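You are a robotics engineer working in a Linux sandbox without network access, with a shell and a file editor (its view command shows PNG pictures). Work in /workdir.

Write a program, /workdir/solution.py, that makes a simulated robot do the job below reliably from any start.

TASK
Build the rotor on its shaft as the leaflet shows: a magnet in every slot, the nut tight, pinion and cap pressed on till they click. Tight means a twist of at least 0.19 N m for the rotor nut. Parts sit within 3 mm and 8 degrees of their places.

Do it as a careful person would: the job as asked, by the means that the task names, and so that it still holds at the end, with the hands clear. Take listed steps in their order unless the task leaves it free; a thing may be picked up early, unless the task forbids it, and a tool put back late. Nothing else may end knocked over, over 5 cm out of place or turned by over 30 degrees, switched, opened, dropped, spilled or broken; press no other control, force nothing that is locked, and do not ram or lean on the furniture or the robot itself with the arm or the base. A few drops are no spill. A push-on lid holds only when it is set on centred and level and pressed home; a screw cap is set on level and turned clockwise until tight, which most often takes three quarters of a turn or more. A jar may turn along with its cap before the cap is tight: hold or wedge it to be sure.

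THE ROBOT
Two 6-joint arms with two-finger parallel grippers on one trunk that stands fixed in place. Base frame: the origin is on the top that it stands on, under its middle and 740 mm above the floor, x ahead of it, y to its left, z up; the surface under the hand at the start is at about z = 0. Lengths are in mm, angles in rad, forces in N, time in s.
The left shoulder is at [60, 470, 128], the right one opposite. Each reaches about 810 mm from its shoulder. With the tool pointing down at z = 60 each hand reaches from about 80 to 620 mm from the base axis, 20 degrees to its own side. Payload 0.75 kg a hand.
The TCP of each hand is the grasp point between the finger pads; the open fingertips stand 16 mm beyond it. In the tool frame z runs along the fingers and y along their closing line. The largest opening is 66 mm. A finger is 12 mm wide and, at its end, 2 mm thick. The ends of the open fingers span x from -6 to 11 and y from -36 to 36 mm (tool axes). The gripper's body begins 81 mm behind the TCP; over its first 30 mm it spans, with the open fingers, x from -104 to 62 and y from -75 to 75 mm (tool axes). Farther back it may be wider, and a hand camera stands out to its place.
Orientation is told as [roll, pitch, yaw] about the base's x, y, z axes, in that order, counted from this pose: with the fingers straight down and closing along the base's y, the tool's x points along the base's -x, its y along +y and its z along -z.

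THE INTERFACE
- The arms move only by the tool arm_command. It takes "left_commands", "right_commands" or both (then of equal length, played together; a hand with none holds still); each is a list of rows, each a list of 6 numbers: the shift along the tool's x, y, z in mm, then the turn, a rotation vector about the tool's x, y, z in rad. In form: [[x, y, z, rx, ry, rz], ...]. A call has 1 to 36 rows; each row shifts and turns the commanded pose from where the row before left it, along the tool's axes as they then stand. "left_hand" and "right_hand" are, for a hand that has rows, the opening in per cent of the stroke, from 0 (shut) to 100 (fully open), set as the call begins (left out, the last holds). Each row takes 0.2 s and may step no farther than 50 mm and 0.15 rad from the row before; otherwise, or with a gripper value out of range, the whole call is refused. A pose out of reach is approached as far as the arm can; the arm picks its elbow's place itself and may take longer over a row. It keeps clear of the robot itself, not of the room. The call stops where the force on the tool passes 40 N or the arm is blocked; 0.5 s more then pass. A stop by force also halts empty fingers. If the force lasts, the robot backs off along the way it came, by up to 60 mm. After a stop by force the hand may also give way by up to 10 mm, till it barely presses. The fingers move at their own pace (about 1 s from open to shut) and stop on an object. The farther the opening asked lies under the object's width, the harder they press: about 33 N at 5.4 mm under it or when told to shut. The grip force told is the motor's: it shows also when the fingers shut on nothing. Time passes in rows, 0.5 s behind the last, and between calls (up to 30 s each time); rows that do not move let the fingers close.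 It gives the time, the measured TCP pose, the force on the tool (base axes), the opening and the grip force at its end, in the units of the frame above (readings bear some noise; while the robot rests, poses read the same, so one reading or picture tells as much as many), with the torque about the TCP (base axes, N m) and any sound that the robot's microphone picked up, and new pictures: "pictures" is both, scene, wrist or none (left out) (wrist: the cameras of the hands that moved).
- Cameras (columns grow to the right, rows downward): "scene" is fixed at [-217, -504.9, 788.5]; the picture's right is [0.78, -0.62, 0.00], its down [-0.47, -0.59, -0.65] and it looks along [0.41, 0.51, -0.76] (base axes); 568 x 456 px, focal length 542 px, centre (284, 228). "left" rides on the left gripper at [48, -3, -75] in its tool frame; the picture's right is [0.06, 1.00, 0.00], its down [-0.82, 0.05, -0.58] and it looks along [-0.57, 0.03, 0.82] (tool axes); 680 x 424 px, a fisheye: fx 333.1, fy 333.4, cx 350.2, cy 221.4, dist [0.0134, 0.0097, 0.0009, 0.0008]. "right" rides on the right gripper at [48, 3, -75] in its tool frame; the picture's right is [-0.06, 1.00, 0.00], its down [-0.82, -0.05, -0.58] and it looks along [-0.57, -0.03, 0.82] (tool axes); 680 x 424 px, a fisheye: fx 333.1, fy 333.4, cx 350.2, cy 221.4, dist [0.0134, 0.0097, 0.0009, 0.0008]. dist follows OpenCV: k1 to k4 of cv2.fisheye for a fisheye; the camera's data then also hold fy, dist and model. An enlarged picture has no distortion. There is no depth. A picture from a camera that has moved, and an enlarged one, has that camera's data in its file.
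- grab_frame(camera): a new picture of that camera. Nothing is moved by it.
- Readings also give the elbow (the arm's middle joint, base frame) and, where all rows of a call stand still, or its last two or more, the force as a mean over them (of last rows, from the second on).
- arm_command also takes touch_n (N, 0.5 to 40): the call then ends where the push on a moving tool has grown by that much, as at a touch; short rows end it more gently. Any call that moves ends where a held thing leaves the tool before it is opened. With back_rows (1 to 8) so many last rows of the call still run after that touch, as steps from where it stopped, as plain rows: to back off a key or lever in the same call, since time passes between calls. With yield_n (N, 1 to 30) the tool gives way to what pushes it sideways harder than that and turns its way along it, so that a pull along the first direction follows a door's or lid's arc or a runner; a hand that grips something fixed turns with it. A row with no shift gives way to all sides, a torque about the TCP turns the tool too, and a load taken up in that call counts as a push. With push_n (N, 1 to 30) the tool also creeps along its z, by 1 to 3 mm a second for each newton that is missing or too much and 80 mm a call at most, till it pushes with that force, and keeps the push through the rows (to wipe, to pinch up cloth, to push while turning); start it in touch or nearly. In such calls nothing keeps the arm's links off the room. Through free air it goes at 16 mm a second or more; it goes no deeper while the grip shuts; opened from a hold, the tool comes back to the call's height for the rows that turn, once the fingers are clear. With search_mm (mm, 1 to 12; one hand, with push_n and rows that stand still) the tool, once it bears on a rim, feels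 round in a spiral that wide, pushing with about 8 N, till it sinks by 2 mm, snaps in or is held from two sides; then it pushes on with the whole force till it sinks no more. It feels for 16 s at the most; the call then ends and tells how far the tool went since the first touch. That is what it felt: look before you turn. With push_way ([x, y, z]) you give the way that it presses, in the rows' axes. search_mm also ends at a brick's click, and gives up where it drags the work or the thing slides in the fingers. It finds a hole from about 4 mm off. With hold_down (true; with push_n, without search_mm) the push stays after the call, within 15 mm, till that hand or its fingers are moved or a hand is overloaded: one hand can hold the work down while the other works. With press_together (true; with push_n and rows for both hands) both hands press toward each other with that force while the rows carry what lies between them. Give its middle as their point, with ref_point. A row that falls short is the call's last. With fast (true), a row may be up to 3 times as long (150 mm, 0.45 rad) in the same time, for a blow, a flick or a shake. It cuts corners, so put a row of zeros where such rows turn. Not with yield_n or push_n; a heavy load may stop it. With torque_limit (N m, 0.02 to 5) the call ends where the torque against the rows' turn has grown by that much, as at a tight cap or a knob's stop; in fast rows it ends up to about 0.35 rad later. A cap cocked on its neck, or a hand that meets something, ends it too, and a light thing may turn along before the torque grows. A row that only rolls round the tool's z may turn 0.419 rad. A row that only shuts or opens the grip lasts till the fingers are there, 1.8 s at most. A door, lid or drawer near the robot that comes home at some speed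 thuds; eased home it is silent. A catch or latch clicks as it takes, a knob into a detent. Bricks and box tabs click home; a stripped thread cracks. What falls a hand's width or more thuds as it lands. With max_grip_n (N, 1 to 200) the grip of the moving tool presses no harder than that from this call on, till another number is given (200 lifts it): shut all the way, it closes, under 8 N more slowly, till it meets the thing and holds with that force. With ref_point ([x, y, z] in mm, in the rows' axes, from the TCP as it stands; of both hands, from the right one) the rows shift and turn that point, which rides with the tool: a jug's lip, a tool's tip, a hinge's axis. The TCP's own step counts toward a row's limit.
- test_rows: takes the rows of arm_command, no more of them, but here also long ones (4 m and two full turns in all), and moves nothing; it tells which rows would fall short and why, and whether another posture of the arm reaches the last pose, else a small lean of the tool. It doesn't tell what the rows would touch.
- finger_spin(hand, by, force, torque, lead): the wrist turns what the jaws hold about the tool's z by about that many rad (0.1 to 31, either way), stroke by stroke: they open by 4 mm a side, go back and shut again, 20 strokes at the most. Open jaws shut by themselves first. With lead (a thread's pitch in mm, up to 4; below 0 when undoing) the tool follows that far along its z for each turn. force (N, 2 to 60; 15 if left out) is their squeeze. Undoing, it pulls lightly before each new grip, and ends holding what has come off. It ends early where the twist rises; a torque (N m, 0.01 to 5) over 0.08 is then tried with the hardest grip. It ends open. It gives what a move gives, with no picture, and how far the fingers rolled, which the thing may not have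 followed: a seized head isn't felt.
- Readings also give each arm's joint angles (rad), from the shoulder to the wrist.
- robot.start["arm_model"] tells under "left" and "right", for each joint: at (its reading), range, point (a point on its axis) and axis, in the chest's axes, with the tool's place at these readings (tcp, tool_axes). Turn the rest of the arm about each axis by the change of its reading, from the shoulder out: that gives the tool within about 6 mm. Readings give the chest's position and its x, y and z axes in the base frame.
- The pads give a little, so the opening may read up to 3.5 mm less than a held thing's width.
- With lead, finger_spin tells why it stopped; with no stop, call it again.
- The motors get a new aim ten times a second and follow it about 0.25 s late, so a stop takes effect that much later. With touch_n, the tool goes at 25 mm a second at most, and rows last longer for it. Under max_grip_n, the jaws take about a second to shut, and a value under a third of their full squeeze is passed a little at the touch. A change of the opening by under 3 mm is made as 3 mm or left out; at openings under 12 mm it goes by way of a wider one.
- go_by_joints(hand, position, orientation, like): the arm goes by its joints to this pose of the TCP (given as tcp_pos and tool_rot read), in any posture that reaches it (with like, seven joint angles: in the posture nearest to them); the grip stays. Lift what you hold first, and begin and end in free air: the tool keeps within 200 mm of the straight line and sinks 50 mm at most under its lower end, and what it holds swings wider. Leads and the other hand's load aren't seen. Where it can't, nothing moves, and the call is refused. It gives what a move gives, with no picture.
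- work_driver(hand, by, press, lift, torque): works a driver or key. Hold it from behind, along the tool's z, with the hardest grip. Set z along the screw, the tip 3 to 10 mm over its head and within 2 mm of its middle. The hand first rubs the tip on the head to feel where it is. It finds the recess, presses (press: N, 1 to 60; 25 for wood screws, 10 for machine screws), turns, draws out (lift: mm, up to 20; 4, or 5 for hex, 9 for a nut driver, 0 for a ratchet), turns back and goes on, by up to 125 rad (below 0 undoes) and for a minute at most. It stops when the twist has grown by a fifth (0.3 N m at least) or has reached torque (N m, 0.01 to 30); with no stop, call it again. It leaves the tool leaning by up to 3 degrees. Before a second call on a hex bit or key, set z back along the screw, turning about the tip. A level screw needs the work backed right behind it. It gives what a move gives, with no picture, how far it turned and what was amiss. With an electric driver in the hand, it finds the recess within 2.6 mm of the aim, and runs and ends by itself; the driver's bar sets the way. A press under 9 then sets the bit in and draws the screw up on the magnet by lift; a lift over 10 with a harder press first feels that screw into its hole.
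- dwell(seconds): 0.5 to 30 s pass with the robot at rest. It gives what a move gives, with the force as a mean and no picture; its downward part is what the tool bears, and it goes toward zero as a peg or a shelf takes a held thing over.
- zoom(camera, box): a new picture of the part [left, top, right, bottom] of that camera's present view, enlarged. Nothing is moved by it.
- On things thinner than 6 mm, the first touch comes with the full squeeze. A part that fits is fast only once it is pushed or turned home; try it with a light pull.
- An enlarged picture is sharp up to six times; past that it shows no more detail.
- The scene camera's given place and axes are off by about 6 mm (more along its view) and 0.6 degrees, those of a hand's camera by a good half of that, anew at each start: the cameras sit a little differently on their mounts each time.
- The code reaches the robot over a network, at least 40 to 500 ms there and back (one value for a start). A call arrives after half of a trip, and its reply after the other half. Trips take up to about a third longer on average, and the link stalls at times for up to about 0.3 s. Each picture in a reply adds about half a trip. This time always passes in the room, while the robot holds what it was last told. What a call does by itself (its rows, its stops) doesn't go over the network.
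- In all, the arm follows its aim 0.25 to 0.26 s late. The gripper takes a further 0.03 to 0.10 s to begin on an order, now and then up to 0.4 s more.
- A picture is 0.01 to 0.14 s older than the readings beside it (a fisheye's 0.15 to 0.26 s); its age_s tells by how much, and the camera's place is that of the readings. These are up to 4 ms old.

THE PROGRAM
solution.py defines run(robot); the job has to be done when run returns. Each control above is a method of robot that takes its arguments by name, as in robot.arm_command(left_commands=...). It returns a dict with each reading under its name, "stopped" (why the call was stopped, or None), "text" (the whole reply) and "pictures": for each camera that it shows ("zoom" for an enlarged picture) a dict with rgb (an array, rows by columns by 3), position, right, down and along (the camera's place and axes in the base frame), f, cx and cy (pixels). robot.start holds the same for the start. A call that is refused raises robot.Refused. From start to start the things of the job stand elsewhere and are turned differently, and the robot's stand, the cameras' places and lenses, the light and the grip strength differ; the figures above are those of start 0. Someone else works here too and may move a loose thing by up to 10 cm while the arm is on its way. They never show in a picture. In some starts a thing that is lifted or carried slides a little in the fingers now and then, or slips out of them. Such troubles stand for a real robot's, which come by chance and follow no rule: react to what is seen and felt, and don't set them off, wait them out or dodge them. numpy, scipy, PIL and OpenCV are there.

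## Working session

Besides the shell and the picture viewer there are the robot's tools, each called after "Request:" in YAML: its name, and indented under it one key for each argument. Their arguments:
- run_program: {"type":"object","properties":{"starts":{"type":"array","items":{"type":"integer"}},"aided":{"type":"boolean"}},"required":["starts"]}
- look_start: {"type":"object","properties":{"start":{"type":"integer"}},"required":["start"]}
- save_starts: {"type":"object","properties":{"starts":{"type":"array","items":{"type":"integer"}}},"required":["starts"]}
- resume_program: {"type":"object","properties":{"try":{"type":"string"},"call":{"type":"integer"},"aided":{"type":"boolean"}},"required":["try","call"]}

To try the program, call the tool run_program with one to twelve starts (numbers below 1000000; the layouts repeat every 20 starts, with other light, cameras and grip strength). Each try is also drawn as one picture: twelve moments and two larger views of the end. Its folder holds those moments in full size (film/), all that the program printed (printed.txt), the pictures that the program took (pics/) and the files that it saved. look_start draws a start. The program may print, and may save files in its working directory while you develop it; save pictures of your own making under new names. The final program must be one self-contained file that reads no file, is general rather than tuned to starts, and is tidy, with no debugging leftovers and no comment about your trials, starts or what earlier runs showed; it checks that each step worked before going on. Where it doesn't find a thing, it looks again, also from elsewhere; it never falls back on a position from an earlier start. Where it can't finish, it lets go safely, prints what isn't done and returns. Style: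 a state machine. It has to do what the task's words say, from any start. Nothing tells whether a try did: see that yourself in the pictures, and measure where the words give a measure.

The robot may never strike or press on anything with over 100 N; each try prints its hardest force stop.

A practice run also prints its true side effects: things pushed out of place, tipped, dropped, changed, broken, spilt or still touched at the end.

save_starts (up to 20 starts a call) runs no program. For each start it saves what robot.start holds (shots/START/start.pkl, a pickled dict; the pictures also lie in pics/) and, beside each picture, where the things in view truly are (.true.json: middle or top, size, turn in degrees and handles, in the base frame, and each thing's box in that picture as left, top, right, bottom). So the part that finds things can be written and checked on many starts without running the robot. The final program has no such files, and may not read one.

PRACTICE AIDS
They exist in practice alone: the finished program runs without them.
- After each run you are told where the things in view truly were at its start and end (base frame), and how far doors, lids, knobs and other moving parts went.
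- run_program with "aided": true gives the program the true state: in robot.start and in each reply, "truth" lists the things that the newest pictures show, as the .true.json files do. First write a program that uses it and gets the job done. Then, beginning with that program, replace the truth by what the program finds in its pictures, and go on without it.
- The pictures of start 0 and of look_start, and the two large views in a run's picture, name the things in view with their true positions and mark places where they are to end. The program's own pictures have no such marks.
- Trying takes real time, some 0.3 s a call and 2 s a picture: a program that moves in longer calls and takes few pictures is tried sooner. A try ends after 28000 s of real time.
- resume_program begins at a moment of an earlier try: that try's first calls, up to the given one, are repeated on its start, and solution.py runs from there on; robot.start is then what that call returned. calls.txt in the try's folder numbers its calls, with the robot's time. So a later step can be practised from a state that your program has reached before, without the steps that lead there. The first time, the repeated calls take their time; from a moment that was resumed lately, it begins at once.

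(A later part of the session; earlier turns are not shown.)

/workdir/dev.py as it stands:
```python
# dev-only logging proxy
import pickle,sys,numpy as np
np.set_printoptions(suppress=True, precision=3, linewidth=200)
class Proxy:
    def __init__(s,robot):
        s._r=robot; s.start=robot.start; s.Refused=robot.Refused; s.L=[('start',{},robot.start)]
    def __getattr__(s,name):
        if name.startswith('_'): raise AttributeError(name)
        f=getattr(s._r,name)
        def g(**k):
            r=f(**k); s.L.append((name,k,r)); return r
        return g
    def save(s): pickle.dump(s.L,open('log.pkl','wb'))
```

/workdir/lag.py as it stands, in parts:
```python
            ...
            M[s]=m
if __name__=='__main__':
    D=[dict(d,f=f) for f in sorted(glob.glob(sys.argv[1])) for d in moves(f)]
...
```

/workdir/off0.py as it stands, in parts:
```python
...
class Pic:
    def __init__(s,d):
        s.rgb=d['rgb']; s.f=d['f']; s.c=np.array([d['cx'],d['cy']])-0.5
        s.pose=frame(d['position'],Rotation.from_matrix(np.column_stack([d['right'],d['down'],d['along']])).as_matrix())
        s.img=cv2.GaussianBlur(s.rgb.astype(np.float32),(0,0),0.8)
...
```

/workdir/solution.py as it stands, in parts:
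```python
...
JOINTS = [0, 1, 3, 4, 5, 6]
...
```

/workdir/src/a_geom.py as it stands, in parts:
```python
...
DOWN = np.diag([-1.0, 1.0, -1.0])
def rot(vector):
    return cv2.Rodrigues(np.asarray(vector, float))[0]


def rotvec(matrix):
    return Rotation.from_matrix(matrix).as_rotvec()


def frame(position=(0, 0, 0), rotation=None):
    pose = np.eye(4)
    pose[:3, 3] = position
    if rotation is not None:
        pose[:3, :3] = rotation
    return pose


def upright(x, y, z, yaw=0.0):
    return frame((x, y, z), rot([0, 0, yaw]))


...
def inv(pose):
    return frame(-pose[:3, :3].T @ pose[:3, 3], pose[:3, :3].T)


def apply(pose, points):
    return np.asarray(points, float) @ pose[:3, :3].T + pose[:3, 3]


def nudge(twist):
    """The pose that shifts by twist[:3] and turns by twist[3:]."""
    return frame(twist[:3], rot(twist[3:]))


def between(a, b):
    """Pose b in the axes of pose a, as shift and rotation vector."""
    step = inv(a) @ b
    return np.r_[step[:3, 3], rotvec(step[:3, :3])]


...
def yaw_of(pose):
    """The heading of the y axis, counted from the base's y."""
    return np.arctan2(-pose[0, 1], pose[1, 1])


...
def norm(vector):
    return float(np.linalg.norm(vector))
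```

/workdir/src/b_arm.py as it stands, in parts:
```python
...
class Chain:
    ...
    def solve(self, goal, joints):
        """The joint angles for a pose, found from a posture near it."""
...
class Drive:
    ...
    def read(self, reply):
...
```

```bash
cd /workdir
cat > src/c_shapes.py <<'E'


# ---------------------------------------------------------------- the parts' edges
# An edge point is a row: its place, its direction, and +1 or -1 where its left or its right side is
# known to be the brighter one (0 if either may be). Outlines run anticlockwise: the inside is left.

def arc(radius, z, bright=0, centre=(0, 0), count=None):
    count = count or int(np.clip(radius * 4, 20, 72))
    angle = 2 * np.pi * (np.arange(count) + 0.5) / count
    c, s, one = np.cos(angle), np.sin(angle), np.ones(count)
    return np.c_[centre[0] + radius * c, centre[1] + radius * s, z * one, -s, c, 0 * one, bright * one]


def stroke(a, b, bright=0, count=8):
    a, b = np.array(a, float), np.array(b, float)
    t = 0.1 + 0.8 * (np.arange(count) + 0.5) / count
    return np.c_[a + t[:, None] * (b - a), np.tile(np.r_[(b - a) / norm(b - a), bright], (count, 1))]


def outline(corners, z, bright=0, counts=(8,), closed=True):
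    ends = list(zip(corners, [*corners[1:], corners[0]]))[:None if closed else -1]
    return np.vstack([stroke((*a, z), (*b, z), bright, counts[i % len(counts)]) for i, (a, b) in enumerate(ends)])


def oblong(half_x, half_y, z, bright=0, counts=(8,)):
    corners = [(half_x, -half_y), (half_x, half_y), (-half_x, half_y), (-half_x, -half_y)]
    return outline(corners, z, bright, counts)


def moved(pose, edges):
    return np.c_[apply(pose, edges[:, :3]), edges[:, 3:6] @ pose[:3, :3].T, edges[:, 6]]


def around(edges, count, first=0.0):
    return np.vstack([moved(upright(0, 0, 0, first + 2 * np.pi * i / count), edges) for i in range(count)])


def keyed_bore(z):
    bore = arc(8.3, z, -1)
    keyway = outline([(7.93, -2.45), (11.05, -2.45), (11.05, 2.45), (7.93, 2.45)], z, -1, (6,), closed=False)
    return np.vstack([bore[bore[:, 0] < 7.7], keyway])


class Shape:
    """A part as the camera sees it. Its origin is the middle of its underside.

    face: the edges of one level face, by which it is found; others: further edges;
    posts: upright cylinders (radius, foot, top) that hide edges; period: the turn that maps it on itself.
    """

    def __init__(self, radius, height, period, face, others=(), posts=()):
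        self.radius, self.height, self.period, self.posts = radius, height, period, posts
        self.face = np.vstack(face)
        self.edges = np.vstack([self.face, *others])
        self.level = float(np.median(self.face[:, 2]))

    def hidden(self, points, eye):
        ray, hidden = eye - points, np.zeros(len(points), bool)
        for radius, foot, top in self.posts:
            enter = np.maximum((foot - points[:, 2]) / ray[:, 2], 0)
            leave = (top - 0.05 - points[:, 2]) / ray[:, 2]
            nearest = -(points[:, :2] * ray[:, :2]).sum(1) / (ray[:, :2] ** 2).sum(1)
            t = np.clip(nearest, enter, np.maximum(enter, leave))
            hidden |= (leave > enter) & (np.hypot(*(points[:, :2] + t[:, None] * ray[:, :2]).T) < radius)
        return hidden

    def within(self, posts):
        """The same shape among more things that hide it."""
        return Shape(self.radius, self.height, self.period, [self.face], [self.edges[len(self.face):]],
                     [*self.posts, *posts])


COLLAR, SHAFT_TOP = 43.0, 113.0
SLOT_RADIUS, SLOT_ANGLES = 21.0, np.radians(30 + 60 * np.arange(6))
GEAR_HEIGHT, JOURNAL_TOP, BLOCK_HEIGHT = 14.0, 32.0, 20.0
TRAY_FLOOR = 6.0

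HEXAGON = [(13.86 * np.cos(a), 13.86 * np.sin(a)) for a in np.radians(60 * np.arange(6))]
PLATE = [oblong(42, 42, 4.4, counts=(20,)), around(arc(6.3, 7, 1, (32, 32)), 4)]
SHAFT_END = [arc(7, SHAFT_TOP, count=40), arc(4.2, SHAFT_TOP, -1, count=32)]
SLOTS = around(moved(frame((SLOT_RADIUS, 0, 0)), oblong(2.95, 9.45, 20, -1, (8, 3))), 6, SLOT_ANGLES[0])
TEETH = around(outline([(8.2, -1.35), (10.5, -0.7), (10.5, 0.7), (8.2, 1.35)], GEAR_HEIGHT, 0, (2,), False), 12)

FIXTURE = Shape(59, SHAFT_TOP, np.pi / 2, PLATE, [arc(26, 38.1), arc(16, COLLAR, 1), *SHAFT_END],
                [(25.9, 0, 38.1), (15.9, 38, COLLAR), (9, COLLAR, 100), (8.1, 100, SHAFT_TOP - 1)])
RING = Shape(28, 8, 2 * np.pi, [arc(28, 8), keyed_bore(8)])
CORE = Shape(28, 20, 2 * np.pi, [arc(28, 20), keyed_bore(20), SLOTS])
NUT = Shape(14, 9, np.pi / 3, [outline(HEXAGON, 8), arc(8.23, 8, -1)], [arc(9.25, 9), arc(11, 9)])
BEARING = Shape(15, 9, 0, [arc(15, 8.3), arc(12.3, 8.3), arc(7.85, 8.3), arc(5.12, 8.3, -1)])
CAP = Shape(8.5, 15, 0, [arc(8.5, 13.5), arc(7, 15)])
MAGNET = Shape(10, 20, np.pi, [oblong(2.5, 9, 19.3, counts=(16, 6))])
BLOCK = Shape(35, BLOCK_HEIGHT, np.pi / 2, [oblong(25, 25, BLOCK_HEIGHT, counts=(20,))],
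              posts=[(11, BLOCK_HEIGHT, BLOCK_HEIGHT + GEAR_HEIGHT), (5, 0, BLOCK_HEIGHT + JOURNAL_TOP)])
PINION = Shape(10.5, JOURNAL_TOP, np.pi / 6, [TEETH], [arc(3.8, JOURNAL_TOP, count=32)],
               [(5, GEAR_HEIGHT, JOURNAL_TOP - 1)])
E
cat > src/d_vision.py <<'E'


# ---------------------------------------------------------------- measuring in pictures

class Picture:
    """A picture and its lens. Points and poses are given in the camera's axes."""

    def __init__(self, data):
        self.rgb = data["rgb"]
        axes = np.column_stack([data["right"], data["down"], data["along"]])
        self.pose = frame(data["position"], rot(rotvec(axes)))
        self.focal = np.array([data["f"], data.get("fy") or data["f"]])
        self.centre = np.array([data["cx"], data["cy"]]) - 0.5
        self.dist = data["dist"] if data.get("model") == "fisheye" else None
        self.smooth = cv2.GaussianBlur(self.rgb.astype(np.float32), (0, 0), 0.9)
        self.clear = np.ones(self.rgb.shape[:2], np.uint8)

    def project(self, points):
        points = np.asarray(points, float)
        if self.dist is None:
            return self.centre + self.focal * points[..., :2] / np.maximum(points[..., 2:], 1)
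        off = np.linalg.norm(points[..., :2], axis=-1, keepdims=True) + 1e-9
        angle = np.arctan2(off, points[..., 2:])
        bent = angle * np.polyval([*self.dist[::-1], 1], angle ** 2)
        return self.centre + self.focal * bent * points[..., :2] / off

    def cover(self, points):
        """Mark what the convex body with these corners hides."""
        hull = cv2.convexHull(np.clip(self.project(points), -3e4, 3e4).astype(np.int32))
        cv2.fillConvexPoly(self.clear, hull, 0)

    def sample(self, image, pixels, border=cv2.BORDER_REPLICATE):
        pixels = pixels.astype(np.float32)
        return cv2.remap(image, pixels[..., 0], pixels[..., 1], cv2.INTER_LINEAR, borderMode=border)

    def sees(self, pixels):
        return self.sample(self.clear, pixels, cv2.BORDER_CONSTANT) > 0

    def flatten(self, plane, xs, ys):
        """The picture laid on a plane (rows along its y), and where it is in view."""
        x, y = np.meshgrid(xs, ys)
        pixels = self.project(apply(plane, np.dstack([x, y, 0 * x])))
        shrink = (xs[1] - xs[0]) * self.focal[0] / norm(apply(plane, [xs.mean(), ys.mean(), 0]))
        image = self.smooth if self.dist is None else self.rgb.astype(np.float32)
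        if shrink > 2:
            image = cv2.GaussianBlur(image, (0, 0), 0.4 * shrink)
        return self.sample(image, pixels), self.sees(pixels)


BINS = 24


def edge_maps(image, seen):
    """For each direction across an edge, how well each pixel shows an edge that brightens that way."""
    image = np.sqrt(image + 10) * 16
    gx, gy = (cv2.Sobel(image, cv2.CV_32F, dx, 1 - dx, scale=0.25) for dx in (1, 0))
    strongest = (gx ** 2 + gy ** 2).argmax(2)[..., None]
    gx, gy = (np.take_along_axis(g, strongest, 2)[..., 0] for g in (gx, gy))
    size = np.hypot(gx, gy) + 1e-6
    weight = size ** 2 / (size ** 2 + 100) * cv2.erode(seen.astype(np.uint8), np.ones((3, 3)))
    maps = []
    for angle in 2 * np.pi * np.arange(BINS) / BINS:
        along = np.maximum((gx * np.cos(angle) + gy * np.sin(angle)) / size, 0).astype(np.float32)
        maps.append(cv2.GaussianBlur(weight * along ** 8, (0, 0), 0.9))
    return maps + [maps[i] + maps[(i + BINS // 2) % BINS] for i in range(BINS)]


def match(picture, shape, guess, reach, turn, scales=(1.0,)):
    """The pose within reach and turn of a guess at which the shape's face lies best on the picture's edges."""
    step = float(np.clip(shape.radius / 50, 0.25, 0.8))
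    slack = int(reach / step) + 1
    half = slack + int(np.abs(shape.face[:, :2]).max() * 1.42 * max(scales) / step) + 2
    grid = step * np.arange(-half, half + 1)
    plane = guess @ frame((0, 0, shape.level))
    maps = edge_maps(*picture.flatten(plane, grid, grid))
    eye = inv(guess)[:3, 3]
    turn = min(turn, shape.period / 2)
    best = (-1.0,)
    for yaw in np.linspace(-turn, turn, 2 * int(turn * shape.radius / (2.5 * step) + 0.5) + 1):
        edges = moved(upright(0, 0, 0, yaw), shape.face)
        edges = edges[~shape.hidden(edges[:, :3], eye)]
        sink = (eye[2] - shape.level) / (eye[2] - edges[:, 2:3])
        places = eye[:2] + (edges[:, :2] - eye[:2]) * sink
        across = np.arctan2(edges[:, 4], edges[:, 3]) + np.where(edges[:, 6] < 0, -np.pi / 2, np.pi / 2)
        layers = np.round(across / (2 * np.pi) * BINS).astype(int) % BINS + BINS * (edges[:, 6] == 0)
        for scale in scales:
            corners = np.round(places * scale / step).astype(int) + half - slack
            score = np.zeros((2 * slack + 1,) * 2, np.float32)
            for layer, (x, y) in zip(layers.tolist(), np.clip(corners, 0, 2 * (half - slack)).tolist()):
                score += maps[layer][y:y + 2 * slack + 1, x:x + 2 * slack + 1]
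            _, peak, _, place = cv2.minMaxLoc(score)
            best = max(best, (peak / len(edges), yaw, scale, place))
    _, yaw, scale, place = best
    found = plane @ upright(*(step * (np.array(place) - slack)), 0, yaw)
    found[:3, 3] /= scale
    return found @ frame((0, 0, -shape.level)), yaw


def edge_offsets(picture, pixels, normals, bright, reach):
    """How far along its normal each pixel is from the likeliest edge within its reach, and which have one."""
    steps = np.arange(-np.ceil(reach.max()) - 2, np.ceil(reach.max()) + 2.1, 0.5)
    line = pixels[:, None] + steps[None, :, None] * normals[:, None]
    aside = normals[:, None, ::-1] * [1, -1]
    profile = np.sqrt(sum(picture.sample(picture.smooth, line + k * aside) for k in (-1.5, 0, 1.5)) / 3 + 10)
    slope = 16 * (profile[:, 3:] ** 2 - profile[:, :-3] ** 2) / (2 * profile.mean(1, keepdims=True))
    size, places = np.linalg.norm(slope, axis=2), (steps[3:] + steps[:-3]) / 2
    low, mid, high = size[:, :-2], size[:, 1:-1], size[:, 2:]
    away = places[1:-1] / reach[:, None]
    peaks = (mid >= low) & (mid > high) & (mid > 4) & (np.abs(away) < 1)
    peaks &= slope[:, 1:-1].sum(2) * bright[:, None] >= 0
    score = peaks * np.sqrt(mid) * np.exp(-away ** 2)
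    pick = np.arange(len(pixels)), score.argmax(1)
    fine = 0.25 * (low - high)[pick] / np.minimum((low - 2 * mid + high)[pick], -1e-6)
    return places[1:-1][pick[1]] + fine, peaks[pick]


class Fit:
    """A shape fitted to a pinhole picture's edges, from a start pose and a prior with a covariance.

    pose: the result; twist and spread: its offset from the prior and its covariance;
    seen: the share of the edges in view; quality: the share of those that lie on an edge of the picture.
    """

    def __init__(self, picture, shape, prior, covariance, start):
        self.twist, self.spread = between(prior, start), covariance
        self.seen = self.quality = 0.0
        stiffness = np.linalg.inv(covariance)
        for turn, slack in enumerate((1.2, 0.8, 0.6, 0.45, 0.3, 0.25, 0.25)):
            self.pose = prior @ nudge(self.twist)
            edges = shape.face if turn < 2 else shape.edges
            offsets, found, rows, scale = self.compare(picture, shape, edges, slack, turn >= 2)
            if found.sum() < 8:
                return
            noise = 0.1 + 0.3 * slack
            misses, step = offsets[found] / scale, np.zeros(6)
            rows = rows[found] / scale
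            for width in (1.0, 0.5, 0.3):
                weights = 1 / (1 + ((misses - rows @ step) / (width * slack)) ** 2) / noise ** 2
                self.spread = np.linalg.inv((rows.T * weights) @ rows + stiffness)
                step = self.spread @ (rows.T @ (weights * misses) - stiffness @ self.twist)
            self.twist = between(prior, self.pose @ nudge(step))
        self.pose = prior @ nudge(self.twist)
        self.seen = len(found) / len(edges)
        self.quality = np.sum(np.abs(misses - rows @ step) < max(0.14, 0.6 / scale)) / len(found)

    def compare(self, picture, shape, edges, slack, widen):
        """For the edge points in view: offsets in pixels, which were found, their Jacobian, pixels per mm."""
        edges = edges[~shape.hidden(edges[:, :3], inv(self.pose)[:3, 3])]
        points = apply(self.pose, edges[:, :3])
        pixels = picture.project(points)
        along = picture.project(apply(self.pose, edges[:, :3] + 0.1 * edges[:, 3:6])) - pixels
        normals = along[:, ::-1] * [1, -1] / (np.linalg.norm(along, axis=1, keepdims=True) + 1e-9)
        pull = np.c_[normals, -(normals * points[:, :2]).sum(1) / points[:, 2]] * picture.focal[0] / points[:, 2:]
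        pull = pull @ self.pose[:3, :3]
        rows = np.c_[pull, np.cross(edges[:, :3], pull)]
        scale = picture.focal[0] / np.median(points[:, 2])
        doubt = 3 * np.sqrt(((rows @ self.spread) * rows).sum(1)) * widen
        reach = np.maximum(slack * scale, 1.5) + np.minimum(doubt, 2 * scale)
        ends = pixels[:, None] + (reach + 2)[:, None, None] * normals[:, None] * np.array([[-1], [1]])
        use = picture.sees(ends).all(1)
        if not use.any():
            return np.zeros(0), np.zeros(0, bool), rows[use], scale
        return *edge_offsets(picture, pixels[use], normals[use], edges[use, 6], reach[use]), rows[use], scale
E
cat > vis.py <<'E'
# offline access to the program's parts
import glob,pickle,sys,time
exec(''.join(open(f).read() for f in sorted(glob.glob('/workdir/src/[a-y]_*.py'))))
from off0 import save
np.set_printoptions(suppress=True, precision=2, linewidth=200)
def load(p): return pickle.load(open(glob.glob('/workdir/runs/'+p+'*/log.pkl')[0],'rb'))
def overlay(pic,items,text='',size=None):
    im=pic.rgb.copy(); im[pic.clear==0]=(im[pic.clear==0]*0.7+[40,0,0]).astype(np.uint8)
    for shape,pose in items:
        e=shape.edges; e=e[~shape.hidden(e[:,:3],inv(pose)[:3,3])]
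        for u in pic.project(apply(pose,e[:,:3])):
            if np.abs(u).max()<3000: cv2.circle(im,tuple(np.round(u*16).astype(int).tolist()),26,(255,0,255),-1,cv2.LINE_AA,4)
    for j,t in enumerate(text.split('\n')):
        cv2.putText(im,t,(5,28+28*j),0,0.85,(0,0,0),5); cv2.putText(im,t,(5,28+28*j),0,0.85,(255,255,255),2)
    return im if size is None else cv2.resize(im,(size,size*im.shape[0]//im.shape[1]),interpolation=cv2.INTER_AREA)
E
cat > /tmp/t1.py <<'E'
import sys; sys.path.insert(0,'/workdir')
from vis import *
L=load('004'); ims=[]
for i,shape,z0 in ((4,BEARING,0),(7,NUT,0),(10,CORE,0),(13,RING,0),(17,FIXTURE,0),(23,FIXTURE,0),(41,CAP,0),(44,BLOCK,0),(44,PINION,20),(50,MAGNET,6),(26,FIXTURE,0),(57,FIXTURE,0)):
    pic=Picture(L[i][2]['pictures']['zoom']); t=time.time()
    d=pic.pose[:3,:3]@np.r_[(340-pic.centre)/pic.focal,1]; p=pic.pose[:3,3]+d*(z0+shape.level-pic.pose[2,3])/d[2]
    g=inv(pic.pose)@upright(p[0],p[1],z0,0)
    st,yaw=match(pic,shape,g,25,4,(0.9,0.93,0.96,1,1.04,1.08,1.12)); t1=time.time()-t
    f=Fit(pic,shape,st,np.diag(np.square([10,10,10,.07,.07,.2])),st)
    w=pic.pose@f.pose
    ims.append(overlay(pic,[(shape,f.pose)],'q%.2f s%.2f t%.2f %.2f'%(f.quality,f.seen,t1,time.time()-t-t1),450)); print(i,w[:3,3],np.degrees(w[:2,2]),np.sqrt(np.diag(f.spread))*[1,1,1,57,57,57])
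save(ims,'/tmp/a.png',4)
E
python3 /tmp/t1.py
```

```text
4 [301.08 221.97   0.74] [-0.03 -1.44] [ 0.14  0.15  0.3   0.54  0.6  11.4 ]
7 [201.01 187.43   2.08] [-1.26 -0.2 ] [0.16 0.09 0.26 0.6  0.58 0.49]
10 [198.41 262.85   1.47] [-1.13 -0.22] [0.09 0.06 0.1  0.18 0.18 0.08]
13 [ 77.25 236.88   0.6 ] [-1.36  0.07] [0.07 0.04 0.14 0.32 0.31 0.35]
17 [202.21 -11.83   0.69] [-1.45 -0.06] [0.02 0.02 0.08 0.02 0.02 0.03]
23 [204.58 -10.41   0.78] [-0.72 -0.37] [0.02 0.03 0.09 0.02 0.02 0.04]
41 [ 282.67 -179.79    6.63] [ 1.75 -2.5 ] [ 0.26  0.45  0.59  0.92  0.93 11.4 ]
44 [ 216.13 -156.03    6.7 ] [ 2.25 -2.8 ] [0.16 0.16 0.23 0.46 0.33 0.11]
44 [ 216.94 -157.     26.46] [ 2.26 -2.71] [0.15 0.08 0.4  0.19 0.2  0.24]
50 [  75.03 -191.39    8.82] [0.52 1.43] [0.8  1.05 0.8  3.12 1.61 1.59]
26 [205.57 -11.86   0.49] [-0.89 -0.8 ] [0.03 0.02 0.09 0.02 0.02 0.04]
57 [230.57  84.71 -28.05] [-0.34  2.31] [0.04 0.41 0.36 0.17 0.2  0.1 ]
```

View /tmp/a.png

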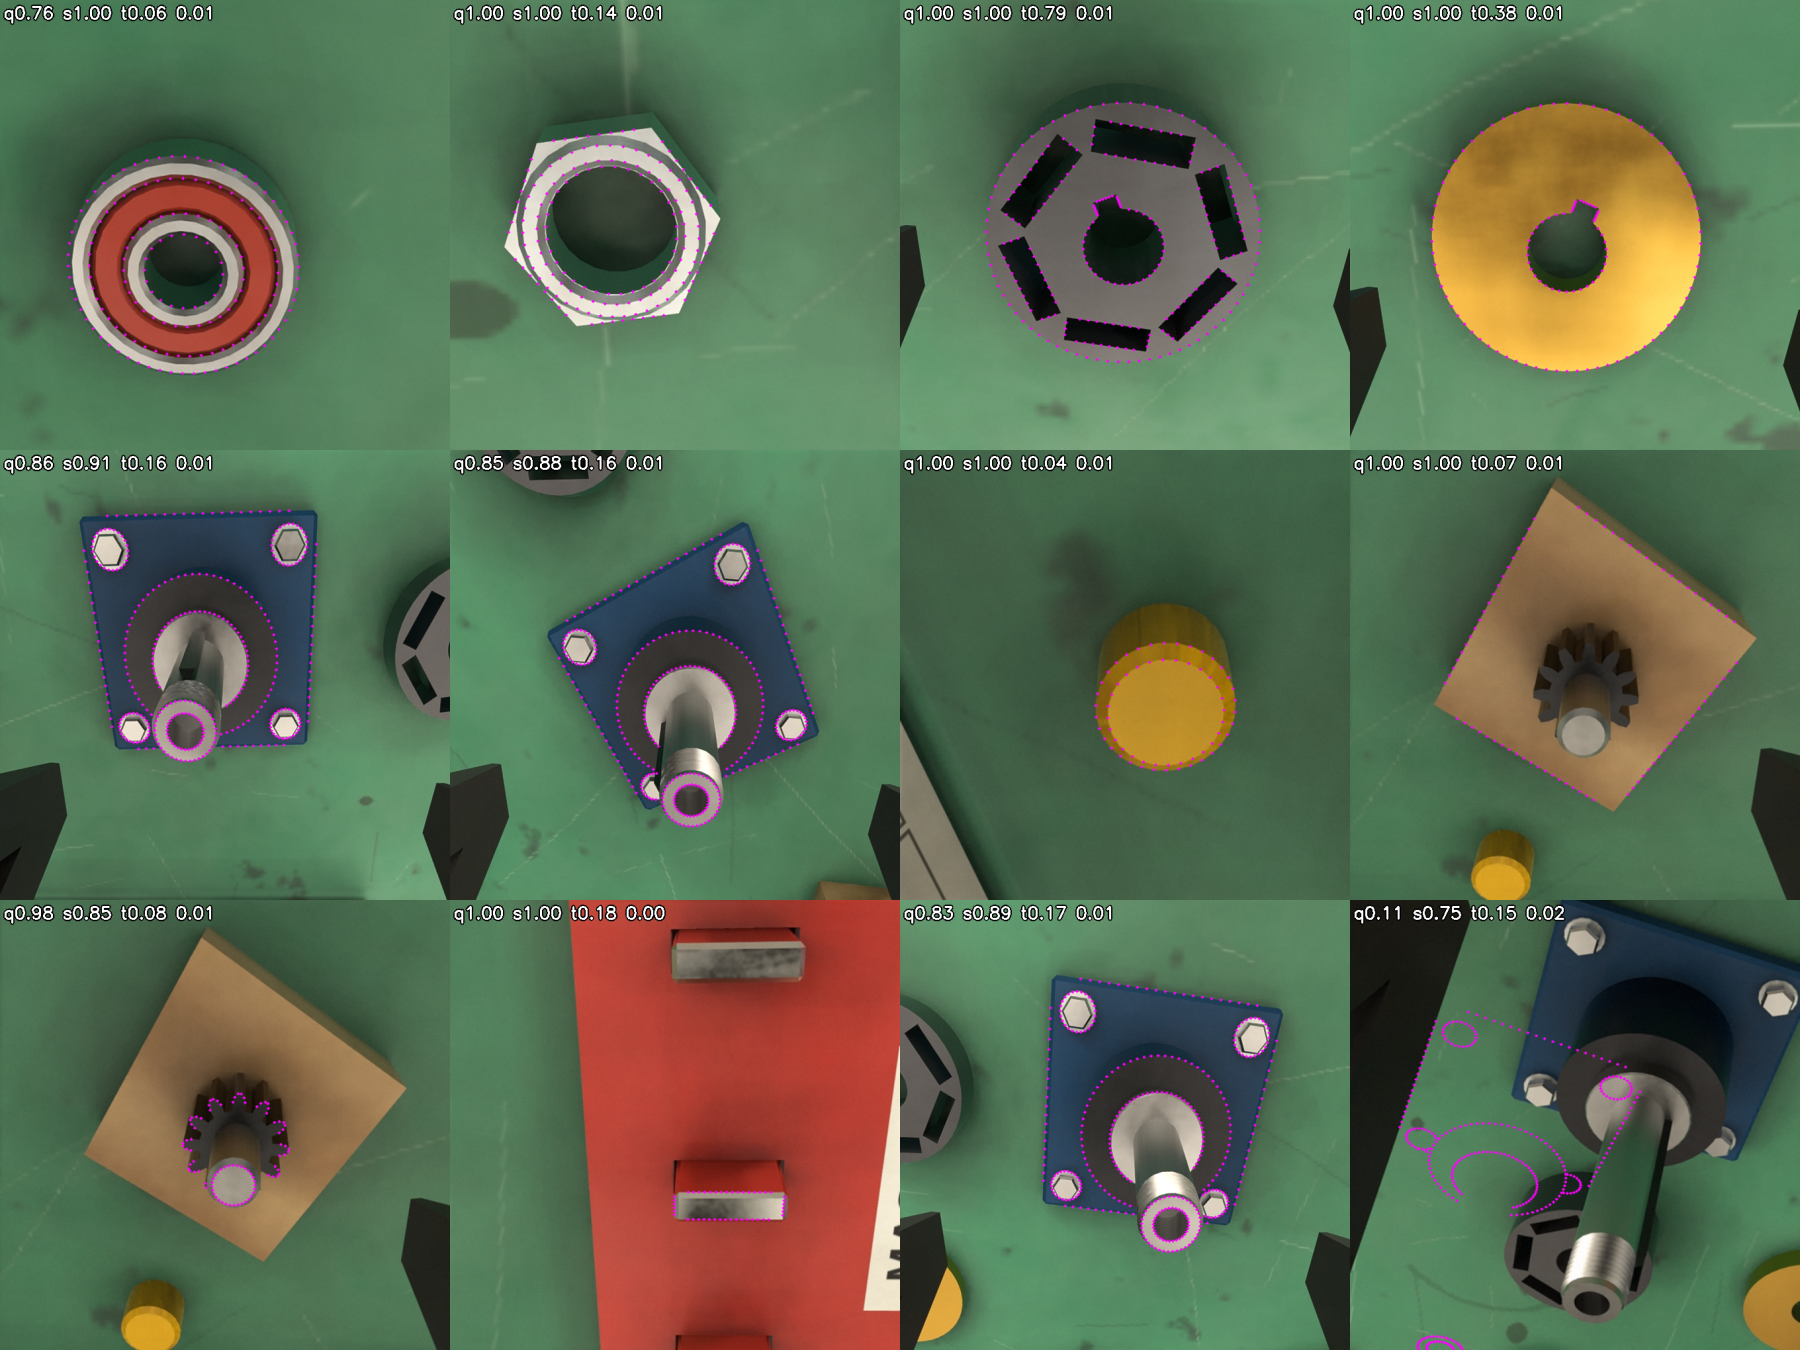

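```bash
cd /workdir && python3 - <<'E'
s=open('src/c_shapes.py').read()
s=s.replace("""# An edge point is a row: its place, its direction, and +1 or -1 where its left or its right side is
# known to be the brighter one (0 if either may be). Outlines run anticlockwise: the inside is left.
""","""# An edge point is a row: its place, its direction, the side that is known to be the brighter one, and
# the side from which alone it shows (+1 left, -1 right, 0 either). Outlines have their inside on the left.
""")
s=s.replace("-s, c, 0 * one, bright * one]","-s, c, 0 * one, bright * one, 0 * one]")
s=s.replace("norm(b - a), bright], (count, 1))]","norm(b - a), bright, 0], (count, 1))]")
s=s.replace("edges[:, 3:6] @ pose[:3, :3].T, edges[:, 6]]\n","""edges[:, 3:6] @ pose[:3, :3].T, edges[:, 6:]]


def seen_from(side, edges):
    return np.c_[edges[:, :7], np.full(len(edges), side)]
""")
s=s.replace("""    def hidden(self, points, eye):
        ray, hidden = eye - points, np.zeros(len(points), bool)
""","""    def shown(self, edges, eye):
        \"\"\"Those of the edges that show from a place.\"\"\"
        points = edges[:, :3]
        ray = eye - points
        hidden = (edges[:, 3] * ray[:, 1] - edges[:, 4] * ray[:, 0]) * edges[:, 7] < 0
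""")
s=s.replace("        return hidden\n","        return edges[~hidden]\n")
s=s.replace("PLATE = [oblong(42, 42, 4.4, counts=(20,)), around(arc(6.3, 7, 1, (32, 32)), 4)]","PLATE = [seen_from(1, oblong(42, 42, 4.4, counts=(20,))), seen_from(-1, oblong(42, 42, 0, counts=(20,))),\n         around(arc(6.3, 7, 1, (32, 32)), 4)]")
open('src/c_shapes.py','w').write(s)
s=open('src/d_vision.py').read()
s=s.replace("""        edges = moved(upright(0, 0, 0, yaw), shape.face)
        edges = edges[~shape.hidden(edges[:, :3], eye)]
""","""        edges = shape.shown(moved(upright(0, 0, 0, yaw), shape.face), eye)
""")
s=s.replace("        edges = edges[~shape.hidden(edges[:, :3], inv(self.pose)[:3, 3])]\n","")
s=s.replace("            edges = shape.face if turn < 2 else shape.edges\n","            edges = shape.shown(shape.face if turn < 2 else shape.edges, inv(self.pose)[:3, 3])\n")
s=s.replace("self.compare(picture, shape, edges,","self.compare(picture, edges,").replace("def compare(self, picture, shape, edges,","def compare(self, picture, edges,")
open('src/d_vision.py','w').write(s)
s=open('vis.py').read()
s=s.replace("e=shape.edges; e=e[~shape.hidden(e[:,:3],inv(pose)[:3,3])]","e=shape.shown(shape.edges,inv(pose)[:3,3])")
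open('vis.py','w').write(s)
E
cat > src/e_eye.py <<'E'


# ---------------------------------------------------------------- an arm that corrects itself by its camera

BENCH, FIXED, HELD = "bench", "fixture", "tool"
JOINT_DRIFT = 0.004


class Eye(Drive):
    """Keeps a Kalman filter on the joints' offsets (6), the camera's mount (6) and the fixture's place (3)."""

    def __init__(self, robot, side):
        super().__init__(robot, side)
        self.lens = inv(self.chain.pose(self.joints)) @ Picture(robot.start["pictures"][side]).pose
        self.offsets, self.mount, self.fixture = np.zeros(6), self.lens.copy(), np.eye(4)
        self.doubt = np.diag(np.square([0.01] + [0.03] * 5 + [3] * 3 + [0.006] * 3 + [30, 30, 0.2]))
        self.looked_from = self.joints

    def tool(self, joints=None):
        """Where the tool truly is, as far as that is known."""
        return self.chain.pose((self.joints if joints is None else joints) + self.offsets)

    def camera(self, picture=None):
        return self.tool(picture and picture.joints) @ self.mount

    def develop(self, data):
        picture = Picture(data)
        picture.joints = self.chain.solve(picture.pose @ inv(self.lens), self.joints)
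        travel = norm(picture.joints - self.looked_from)
        self.doubt[:6, :6] += np.eye(6) * (JOINT_DRIFT ** 2 * travel + 0.0003 ** 2)
        self.looked_from = picture.joints
        return picture

    def sight(self, picture, base, place, change=np.zeros(15)):
        """The pose in the camera's axes of a thing with this place on the bench, the fixture or the tool."""
        tool = self.chain.pose(picture.joints + self.offsets + change[:6])
        bases = {BENCH: np.eye(4), FIXED: self.fixture @ upright(*change[12:14], 0, change[14]), HELD: tool}
        return inv(tool @ self.mount @ nudge(change[6:12])) @ bases[base] @ place

    def measure(self, picture, shape, base, place, own, reach=0, turn=0, scales=(1.0,), least=0.6):
        """Fit a shape near a place that is in doubt by own, and learn from it. Gives its place, or None."""
        start = self.sight(picture, base, place)
        if reach:
            start, yaw = match(picture, shape, start, reach, turn, scales)
            if turn > 0.3:
                place = place @ upright(0, 0, 0, yaw)
        prior = self.sight(picture, base, place)
        slopes = np.transpose([between(prior, self.sight(picture, base, place, 1e-4 * e)) for e in np.eye(15)]) / 1e-4
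        covariance = slopes @ self.doubt @ slopes.T + np.diag(np.square(own))
        fit = Fit(picture, shape, prior, covariance, start)
        surprise = fit.twist @ np.linalg.solve(covariance, fit.twist)
        self.last_fit = fit, surprise
        if fit.quality < least or fit.seen < 0.15 or surprise > 60:
            return None
        gain = self.doubt @ slopes.T @ np.linalg.inv(covariance)
        change = gain @ fit.twist
        self.doubt -= gain @ (covariance - fit.spread) @ gain.T
        self.offsets += change[:6]
        self.mount = self.mount @ nudge(change[6:12])
        self.fixture = self.fixture @ upright(*change[12:14], 0, change[14])
        return inv(self.sight(picture, base, np.eye(4))) @ fit.pose
E
cat > /tmp/t2.py <<'E'
import sys; sys.path.insert(0,'/workdir')
import vis
from vis import *
L=load('006')
class R: start=L[0][2]
Z=[(i,r['pictures']['zoom']) for i,(n,k,r) in enumerate(L) if n=='zoom' and k['camera']=='right' and i>28]
print(len(Z))
for drift in (0.001,0.002,0.004):
    vis.JOINT_DRIFT=drift
    e=Eye(R,'right'); e.fixture=upright(205,-10,0,np.pi); out=[]; ims=[]
    for j,(i,d) in enumerate(Z):
        m=[r for n,k,r in L[:i] if 'right_tcp_pos' in r][-1]; e.read(m); q0=e.looked_from
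        p=e.develop(d)
        if j==0:
            st,yaw=match(p,FIXTURE,e.sight(p,FIXED,np.eye(4)),30,1,(0.94,1,1.06)); w=e.camera(p)@st; e.fixture=upright(w[0,3],w[1,3],0,yaw_of(w))
        pr=e.sight(p,FIXED,np.eye(4))
        r=e.measure(p,FIXTURE,FIXED,np.eye(4),[.02]*3+[2e-4]*3,8 if j<4 else 3,0.03,(0.97,1,1.03) if j<2 else (1,))
        f,s=e.last_fit; t=between(pr@frame((0,0,90)),f.pose@frame((0,0,90)))
        out.append([norm(p.joints-q0),f.quality,s,*t[:3],*t[3:]*1e3])
        if j%12==3: ims.append(overlay(p,[(FIXTURE,f.pose)],'',400))
    out=np.array(out); print(drift,'surprise',np.median(out[3:,2]),out[3:,2].mean(),out[3:,2].max(),'rms',np.sqrt((out[3:,3:]**2).mean(0)),'q',out[:,1].min())
    if drift==0.002: print(out[:6]); print(out[out[:,0]>0.2]); print(e.offsets*1e3,between(e.lens,e.mount)*[1,1,1,1e3,1e3,1e3],np.sqrt(np.diag(e.doubt))[6:9],e.mount[:3,3]); pickle.dump(e.mount,open('/tmp/mount14r.pkl','wb'))
save(ims,'/tmp/a.png',3)
E
python3 /tmp/t2.py
```

```text
68
0.001 surprise 6.597772762713873 25.34732368946261 332.69879562678227 rms [1.1  1.01 0.73 3.62 1.68 1.27] q 0.06666666666666667
0.002 surprise 4.284167182355045 18.517695071632374 295.6896899821621 rms [0.67 0.82 0.48 2.26 1.18 1.8 ] q 0.6955223880597015
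[[  1.52   0.85   4.91  -5.35   2.22   8.64 -36.75 -54.55  18.26]
 [  0.     0.85   8.13   0.38  -0.27   0.62   0.38  -0.39   0.8 ]
 [  0.01   0.86   8.37  -0.15  -0.34  -0.07  -0.07   0.34   0.06]
 [  0.01   0.83   2.77   0.04  -0.04   0.22  -0.15   0.61   0.08]
 [  0.     0.84   0.16   0.02   0.01   0.02   0.06   0.02  -0.12]
 [  0.     0.84   1.21   0.14   0.08  -0.05   0.35  -0.24  -0.02]]
[[  1.52   0.85   4.91  -5.35   2.22   8.64 -36.75 -54.55  18.26]
 [  0.61   0.84  26.17   2.31  -4.29  -0.17  -3.44   0.09  -2.24]
 [  0.6    0.85   1.11  -0.1   -0.32  -0.25  -1.49   0.32  -0.28]
 [  0.6    0.81   8.29  -0.12  -0.79  -0.19  -1.48   0.88  -4.51]
 [  0.59   0.85   7.43  -0.6    0.3    0.1    0.3    0.51   3.87]
 [  1.19   0.83   8.45   0.44   0.25   0.12   1.24  -0.93   7.22]
 [  1.2    0.85   1.15  -0.01   0.56  -0.11   1.22  -0.11  -2.3 ]
 [  0.61   0.89   5.44   0.8   -0.45  -0.15  -1.32  -2.29   3.62]
 [  0.6    0.87   6.27  -0.85   0.65   0.2    1.15   2.63  -3.48]
 [  0.6    0.84   1.28  -0.24  -0.46  -0.24  -1.05   0.86  -0.47]
 [  0.6    0.86   0.34   0.18   0.16  -0.03   0.41   0.17   0.54]
 [  0.6    0.83   8.1   -0.12   1.19   0.68   3.36  -0.31  -1.48]
 [  1.19   0.83   9.45   1.04  -1.32  -0.58  -3.64  -2.9   -4.26]
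 [  0.9    0.86   1.77   0.03   0.58  -0.05   1.54  -0.66  -2.63]
 [  0.9    0.85   0.69   0.2   -0.     0.31   0.07   0.14   1.76]]
[ -3.43  13.03  -4.47 -59.21  10.41  -1.58] [ 1.09 -2.24  2.87  0.31 -5.33  0.65] [0.31 0.81 1.13] [ 47.89   3.9  -71.54]
0.004 surprise 2.315924794585728 11.089935917530061 207.2741434771644 rms [0.71 0.76 0.52 2.34 1.49 2.1 ] q 0.7910447761194029
```

```bash
cd /workdir && cat >> /tmp/t2.py <<'E'
for j,o in enumerate(out):
    if o[2]>12 or o[0]>0.2:
        i=Z[j][0]; n,k,r=[x for x in L[:i] if 'right_tcp_pos' in x[2]][-1]
        print(j,i,o.round(1),L[i-1][0],len(k.get('right_commands',[])),np.array(r['right_joint angles'])[JOINTS])
E
sed -i 's/for drift in (0.001,0.002,0.004)/for drift in (0.004,)/' /tmp/t2.py; python3 /tmp/t2.py | cut -c1-170; grep -n "" runs/006_start14/solution.py | sed -n 22,50p | cut -c1-190
```

```text
68
0.004 surprise 2.315924794585728 11.089935917530061 207.2741434771644 rms [0.71 0.76 0.52 2.34 1.49 2.1 ] q 0.7910447761194029
0 33 [  1.5   0.8   4.8  -5.3   2.2   8.6 -36.8 -54.5  18.3] arm_command 1 [ 1.27  0.47  1.09 -0.01  1.59  0.27]
31 95 [ 0.   0.8 22.7 -2.   0.3  0.1 -0.8 -0.4 -3.8] arm_command 1 [ 1.28  0.48  1.08 -0.01  1.6   0.28]
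33 99 [ 0.   0.8 40.7  2.7 -0.4  0.   1.   0.2  5.8] arm_command 1 [ 1.27  0.48  1.08 -0.02  1.59  0.28]
34 101 [ 0.   0.9 18.2 -1.4  0.4 -0.9  1.7 -0.3 -2.8] arm_command 1 [ 1.28  0.52  1.08 -0.02  1.59  0.28]
35 103 [ 0.   0.9 24.2 -0.1 -0.1  1.  -1.6  0.5 -0.1] arm_command 1 [ 1.28  0.52  1.08 -0.02  1.6   0.28]
37 107 [  0.    0.8 207.3   0.6   1.8  -3.   10.7  -2.2   0.1] arm_command 1 [ 1.28  0.48  1.08 -0.01  1.59  0.28]
45 123 [ 0.   0.9 50.2  2.2 -0.2  0.  -1.1 -6.2  0.7] arm_command 1 [ 1.28  0.48  1.09 -0.02  1.59  0.28]
46 125 [ 0.1  0.8 66.7 -1.1  2.4  0.8  7.   2.5 -1.3] arm_command 1 [ 1.28  0.48  1.09 -0.01  1.64  0.28]
47 127 [ 0.   0.8 22.  -1.9 -0.7 -0.  -2.6  6.1 -0.4] arm_command 1 [ 1.28  0.48  1.09 -0.01  1.6   0.28]
49 131 [ 0.   0.9 88.3  0.8  2.7  0.   9.1 -2.3 -0.2] arm_command 1 [ 1.28  0.48  1.09 -0.01  1.59  0.28]
52 137 [ 0.   0.8 17.   0.4  0.1  0.1 -0.  -2.4  3.7] arm_command 1 [ 1.28  0.48  1.08 -0.01  1.59  0.23]
53 139 [ 0.   0.8 13.2 -0.6  0.1  0.   0.2  2.2 -3.4] arm_command 1 [ 1.28  0.48  1.08 -0.01  1.59  0.27]
54 141 [ 0.6  0.8  8.7  1.1 -3.3 -0.  -2.1  0.4 -3. ] arm_command 5 [ 1.28  0.48  1.08 -0.02  1.6   0.87]
55 143 [ 0.6  0.9  0.4 -0.3 -0.4 -0.2 -1.5  0.5  0.2] arm_command 6 [ 1.28  0.48  1.08 -0.01  1.6   1.48]
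56 145 [ 0.6  0.8  3.2 -0.3 -0.8 -0.2 -1.4  1.2 -5.3] arm_command 5 [ 1.28  0.48  1.08 -0.01  1.59  2.07]
57 147 [ 0.6  0.8  4.2 -0.8  0.4  0.1  0.3  0.6  5.4] arm_command 6 [ 1.28  0.48  1.08 -0.01  1.59  2.67]
58 149 [ 1.2  0.8  2.2  0.7  0.2  0.1  1.3 -1.4  7.2] arm_command 11 [ 1.28  0.48  1.08 -0.02  1.6   1.48]
59 151 [ 1.2  0.8  0.7  0.1  0.8 -0.1  1.5 -0.1 -3.1] arm_command 11 [ 1.28  0.48  1.08 -0.01  1.59  0.29]
60 153 [ 0.6  0.9  2.   0.8 -0.4 -0.1 -1.2 -2.3  4.1] arm_command 6 [ 1.28  0.48  1.08 -0.01  1.59 -0.32]
61 155 [ 0.6  0.9  2.6 -0.9  0.7  0.2  1.3  3.  -4.4] arm_command 6 [ 1.28  0.48  1.09 -0.02  1.59 -0.92]
62 157 [ 0.6  0.8  0.3 -0.3 -0.5 -0.2 -1.1  0.9 -0.1] arm_command 6 [ 1.28  0.48  1.08 -0.01  1.59 -1.51]
63 159 [ 0.6  0.9  0.1  0.1  0.1 -0.   0.3  0.2  0.8] arm_command 6 [ 1.28  0.48  1.09 -0.02  1.59 -2.11]
64 161 [ 0.6  0.8  3.1 -0.2  1.1  0.8  3.5 -0.5 -1.6] arm_command 6 [ 1.28  0.48  1.09 -0.01  1.59 -2.72]
65 163 [ 1.2  0.8  2.9  1.1 -1.2 -0.6 -3.7 -2.9 -4.7] arm_command 11 [ 1.28  0.48  1.08 -0.02  1.59 -1.52]
66 165 [ 0.9  0.9  0.4  0.1  0.6 -0.   1.6 -0.9 -2.4] arm_command 8 [ 1.28  0.48  1.09 -0.01  1.58 -0.63]
67 167 [ 0.9  0.8  0.3  0.2 -0.   0.3 -0.1 -0.   2.2] arm_command 8 [ 1.28  0.48  1.09 -0.01  1.58  0.27]
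22:    look(B,[110,-264,20],65,np.radians(109),-0.5,28,15)
23:    B.go([200,-150,190],rpy2R([0,0,1]))
24:    r=B.go([203,-2,175],rpy2R([0,0,1]),pictures='wrist')
25:    K=Kin(robot.start,'right')
26:    qr=lambda:np.array(L.last['right_joint angles'])[[0,1,3,4,5,6]]
27:    q0=K.ik(B.p,B.R,qr())
28:    def goq(q,**k):
29:        r=B.go(*K.fk(q),**k); L.L[-1][1]['q']=q; L.call('zoom',camera='right',box=[230,10,470,250])
30:    x=0
31:    for d in [0,0]+[2]*12+[-2]*16:
32:        x+=d; goq(q0+x*1e-3*np.array([1,0,1,-1,-1,1]))
33:    for j in range(6):
34:        for d in (50,0,-50,0):
35:            q=q0.copy(); q[j]+=d*1e-3*(1 if j!=1 else .8); goq(q)
36:    for d in (-.6,-1.2,-1.8,-2.4,-1.2,0,.6,1.2,1.8,2.4,3.0,1.8,.9,0):
37:        q=q0.copy(); q[5]-=d; goq(q)
38:    L.save(); sys.stdout.close(); sys.stdout=so
```

```bash
cd /workdir && cat > /tmp/t3.py <<'E'
import sys; sys.path.insert(0,'/workdir')
from vis import *
from scipy.optimize import least_squares
def fingers(w,d):
    xn,xf,t,sf,sx,sy,dw=d; h=w/2+dw
    one=np.vstack([stroke((xn+sx*14,h+t+sy*14,2),(xn,h+t,16),0,10),stroke((xn,h+t,16),(xn,h,16),0,5),stroke((xn,h,16),(xf,h,16),0,10),stroke((xf,h,16),(xf-sf*14,h,2),0,10)])
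    return np.vstack([one,one*[1,-1,1,1,-1,1,1,1]])
D=np.array([7.5,-2.5,2,0.33,0.33,0.33,0])
S=[]
for f in sorted(glob.glob('runs/011*/log.pkl')):
    L=pickle.load(open(f,'rb'))
    class R: start=L[0][2]
    for side in('left','right'):
        e=Eye(R,side); P=[]
        for i,(n,k,r) in enumerate(L):
            if n=='zoom' and k['camera']==side and k['box'][0]!=230:
                w=[x[2] for x in L[:i] if side+'_width' in x[2]][-1][side+'_width']; P.append((Picture(r['pictures']['zoom']),w))
        S.append([inv(e.lens),P,inv(e.lens)])
def solve(S,D,rounds):
  for s in S:
    p,w=s[1][-1]; sh=Shape(10,0,0,[fingers(w,D)]); sh.level=16
    s[2]=FL(p,sh,s[0])
  for slack in rounds:
    C=[]
    for s in S:
        for p,w in s[1]:
            E=fingers(w,D); px=p.project(apply(s[2],E[:,:3])); al=p.project(apply(s[2],E[:,:3]+.1*E[:,3:6]))-px; nr=al[:,::-1]*[1,-1]/np.linalg.norm(al,axis=1,keepdims=True)
            off,ok=edge_offsets(p,px,nr,E[:,6],np.full(len(E),slack*p.focal[0]/100)); C.append((px+off[:,None]*nr,nr,ok&p.sees(px[:,None])[:,0]))
    def res(x):
        out=[];j=0
        for k,s in enumerate(S):
            tw=x[7+6*k:13+6*k]; T=s[0]@nudge(tw)
            for p,w in s[1]:
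                q,nr,ok=C[j];j+=1; out.append((((p.project(apply(T,fingers(w,x[:7])[:,:3]))-q)*nr).sum(1)*100/p.focal[0]/0.1)[ok])
            out.append(tw/np.array([3,3,3,.006,.006,.006]))
        return np.concatenate(out)
    r=least_squares(res,np.r_[D,np.concatenate([between(s[0],s[2]) for s in S])],loss='soft_l1',max_nfev=8,x_scale='jac'); D=r.x[:7]
    for k,s in enumerate(S): s[2]=s[0]@nudge(r.x[7+6*k:13+6*k])
    print(slack,D,np.median(np.abs(r.fun))*.1)
  return D
def FL(p,sh,T):
    T2=T@frame((0,0,16),DOWN); sh2=Shape(10,0,0,[moved(inv(frame((0,0,16),DOWN)),sh.edges)]); sh2.level=0
    return match(p,sh2,T2,9,0,(.92,.96,1,1.04,1.08))[0]@inv(frame((0,0,16),DOWN))
if __name__=='__main__':
    D=solve(S[:8],D,(2,1,.5,.3)); print(np.array([between(s[0],s[2]) for s in S[:8]])*[1,1,1,1e3,1e3,1e3])
    save([overlay(p,[(Shape(1,1,0,[fingers(w,D)]),s[2])],'',520) for s in S[:3] for p,w in s[1]],'/tmp/a.png',3)
E
time python3 /tmp/t3.py
```

```text
2 [ 7.47 -2.2   1.73  0.17  0.26  0.21  0.03] 0.08507856410364438
1 [ 7.48 -2.52  1.65  0.16  0.24  0.31  0.06] 0.036869882923844514
0.5 [ 8.24 -1.79  1.55  0.16  0.21  0.41  0.05] 0.033103347533613804
0.3 [ 8.32 -1.66  1.56  0.17  0.2   0.44 -0.01] 0.029890931267225307
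[[  3.58  -1.35  -3.4   -0.53   2.98   5.58]
 [ -2.05   1.    -0.89   2.17   0.43   3.56]
 [  1.05   1.2    1.94  -0.63   3.19   1.66]
 [  2.56   0.16  -0.4    3.78   5.52  -4.31]
 [  0.64   3.82  -2.11 -12.3   -3.93   1.88]
 [ -1.06  -1.3   -0.85   2.07   2.92  -2.61]
 [ -1.53   0.14   0.69   0.31  -4.04  -4.09]
 [ -2.29   3.96   4.82   1.92  -2.75  -1.75]]
real	0m4.736s
user	0m6.191s
sys	0m0.340s
```

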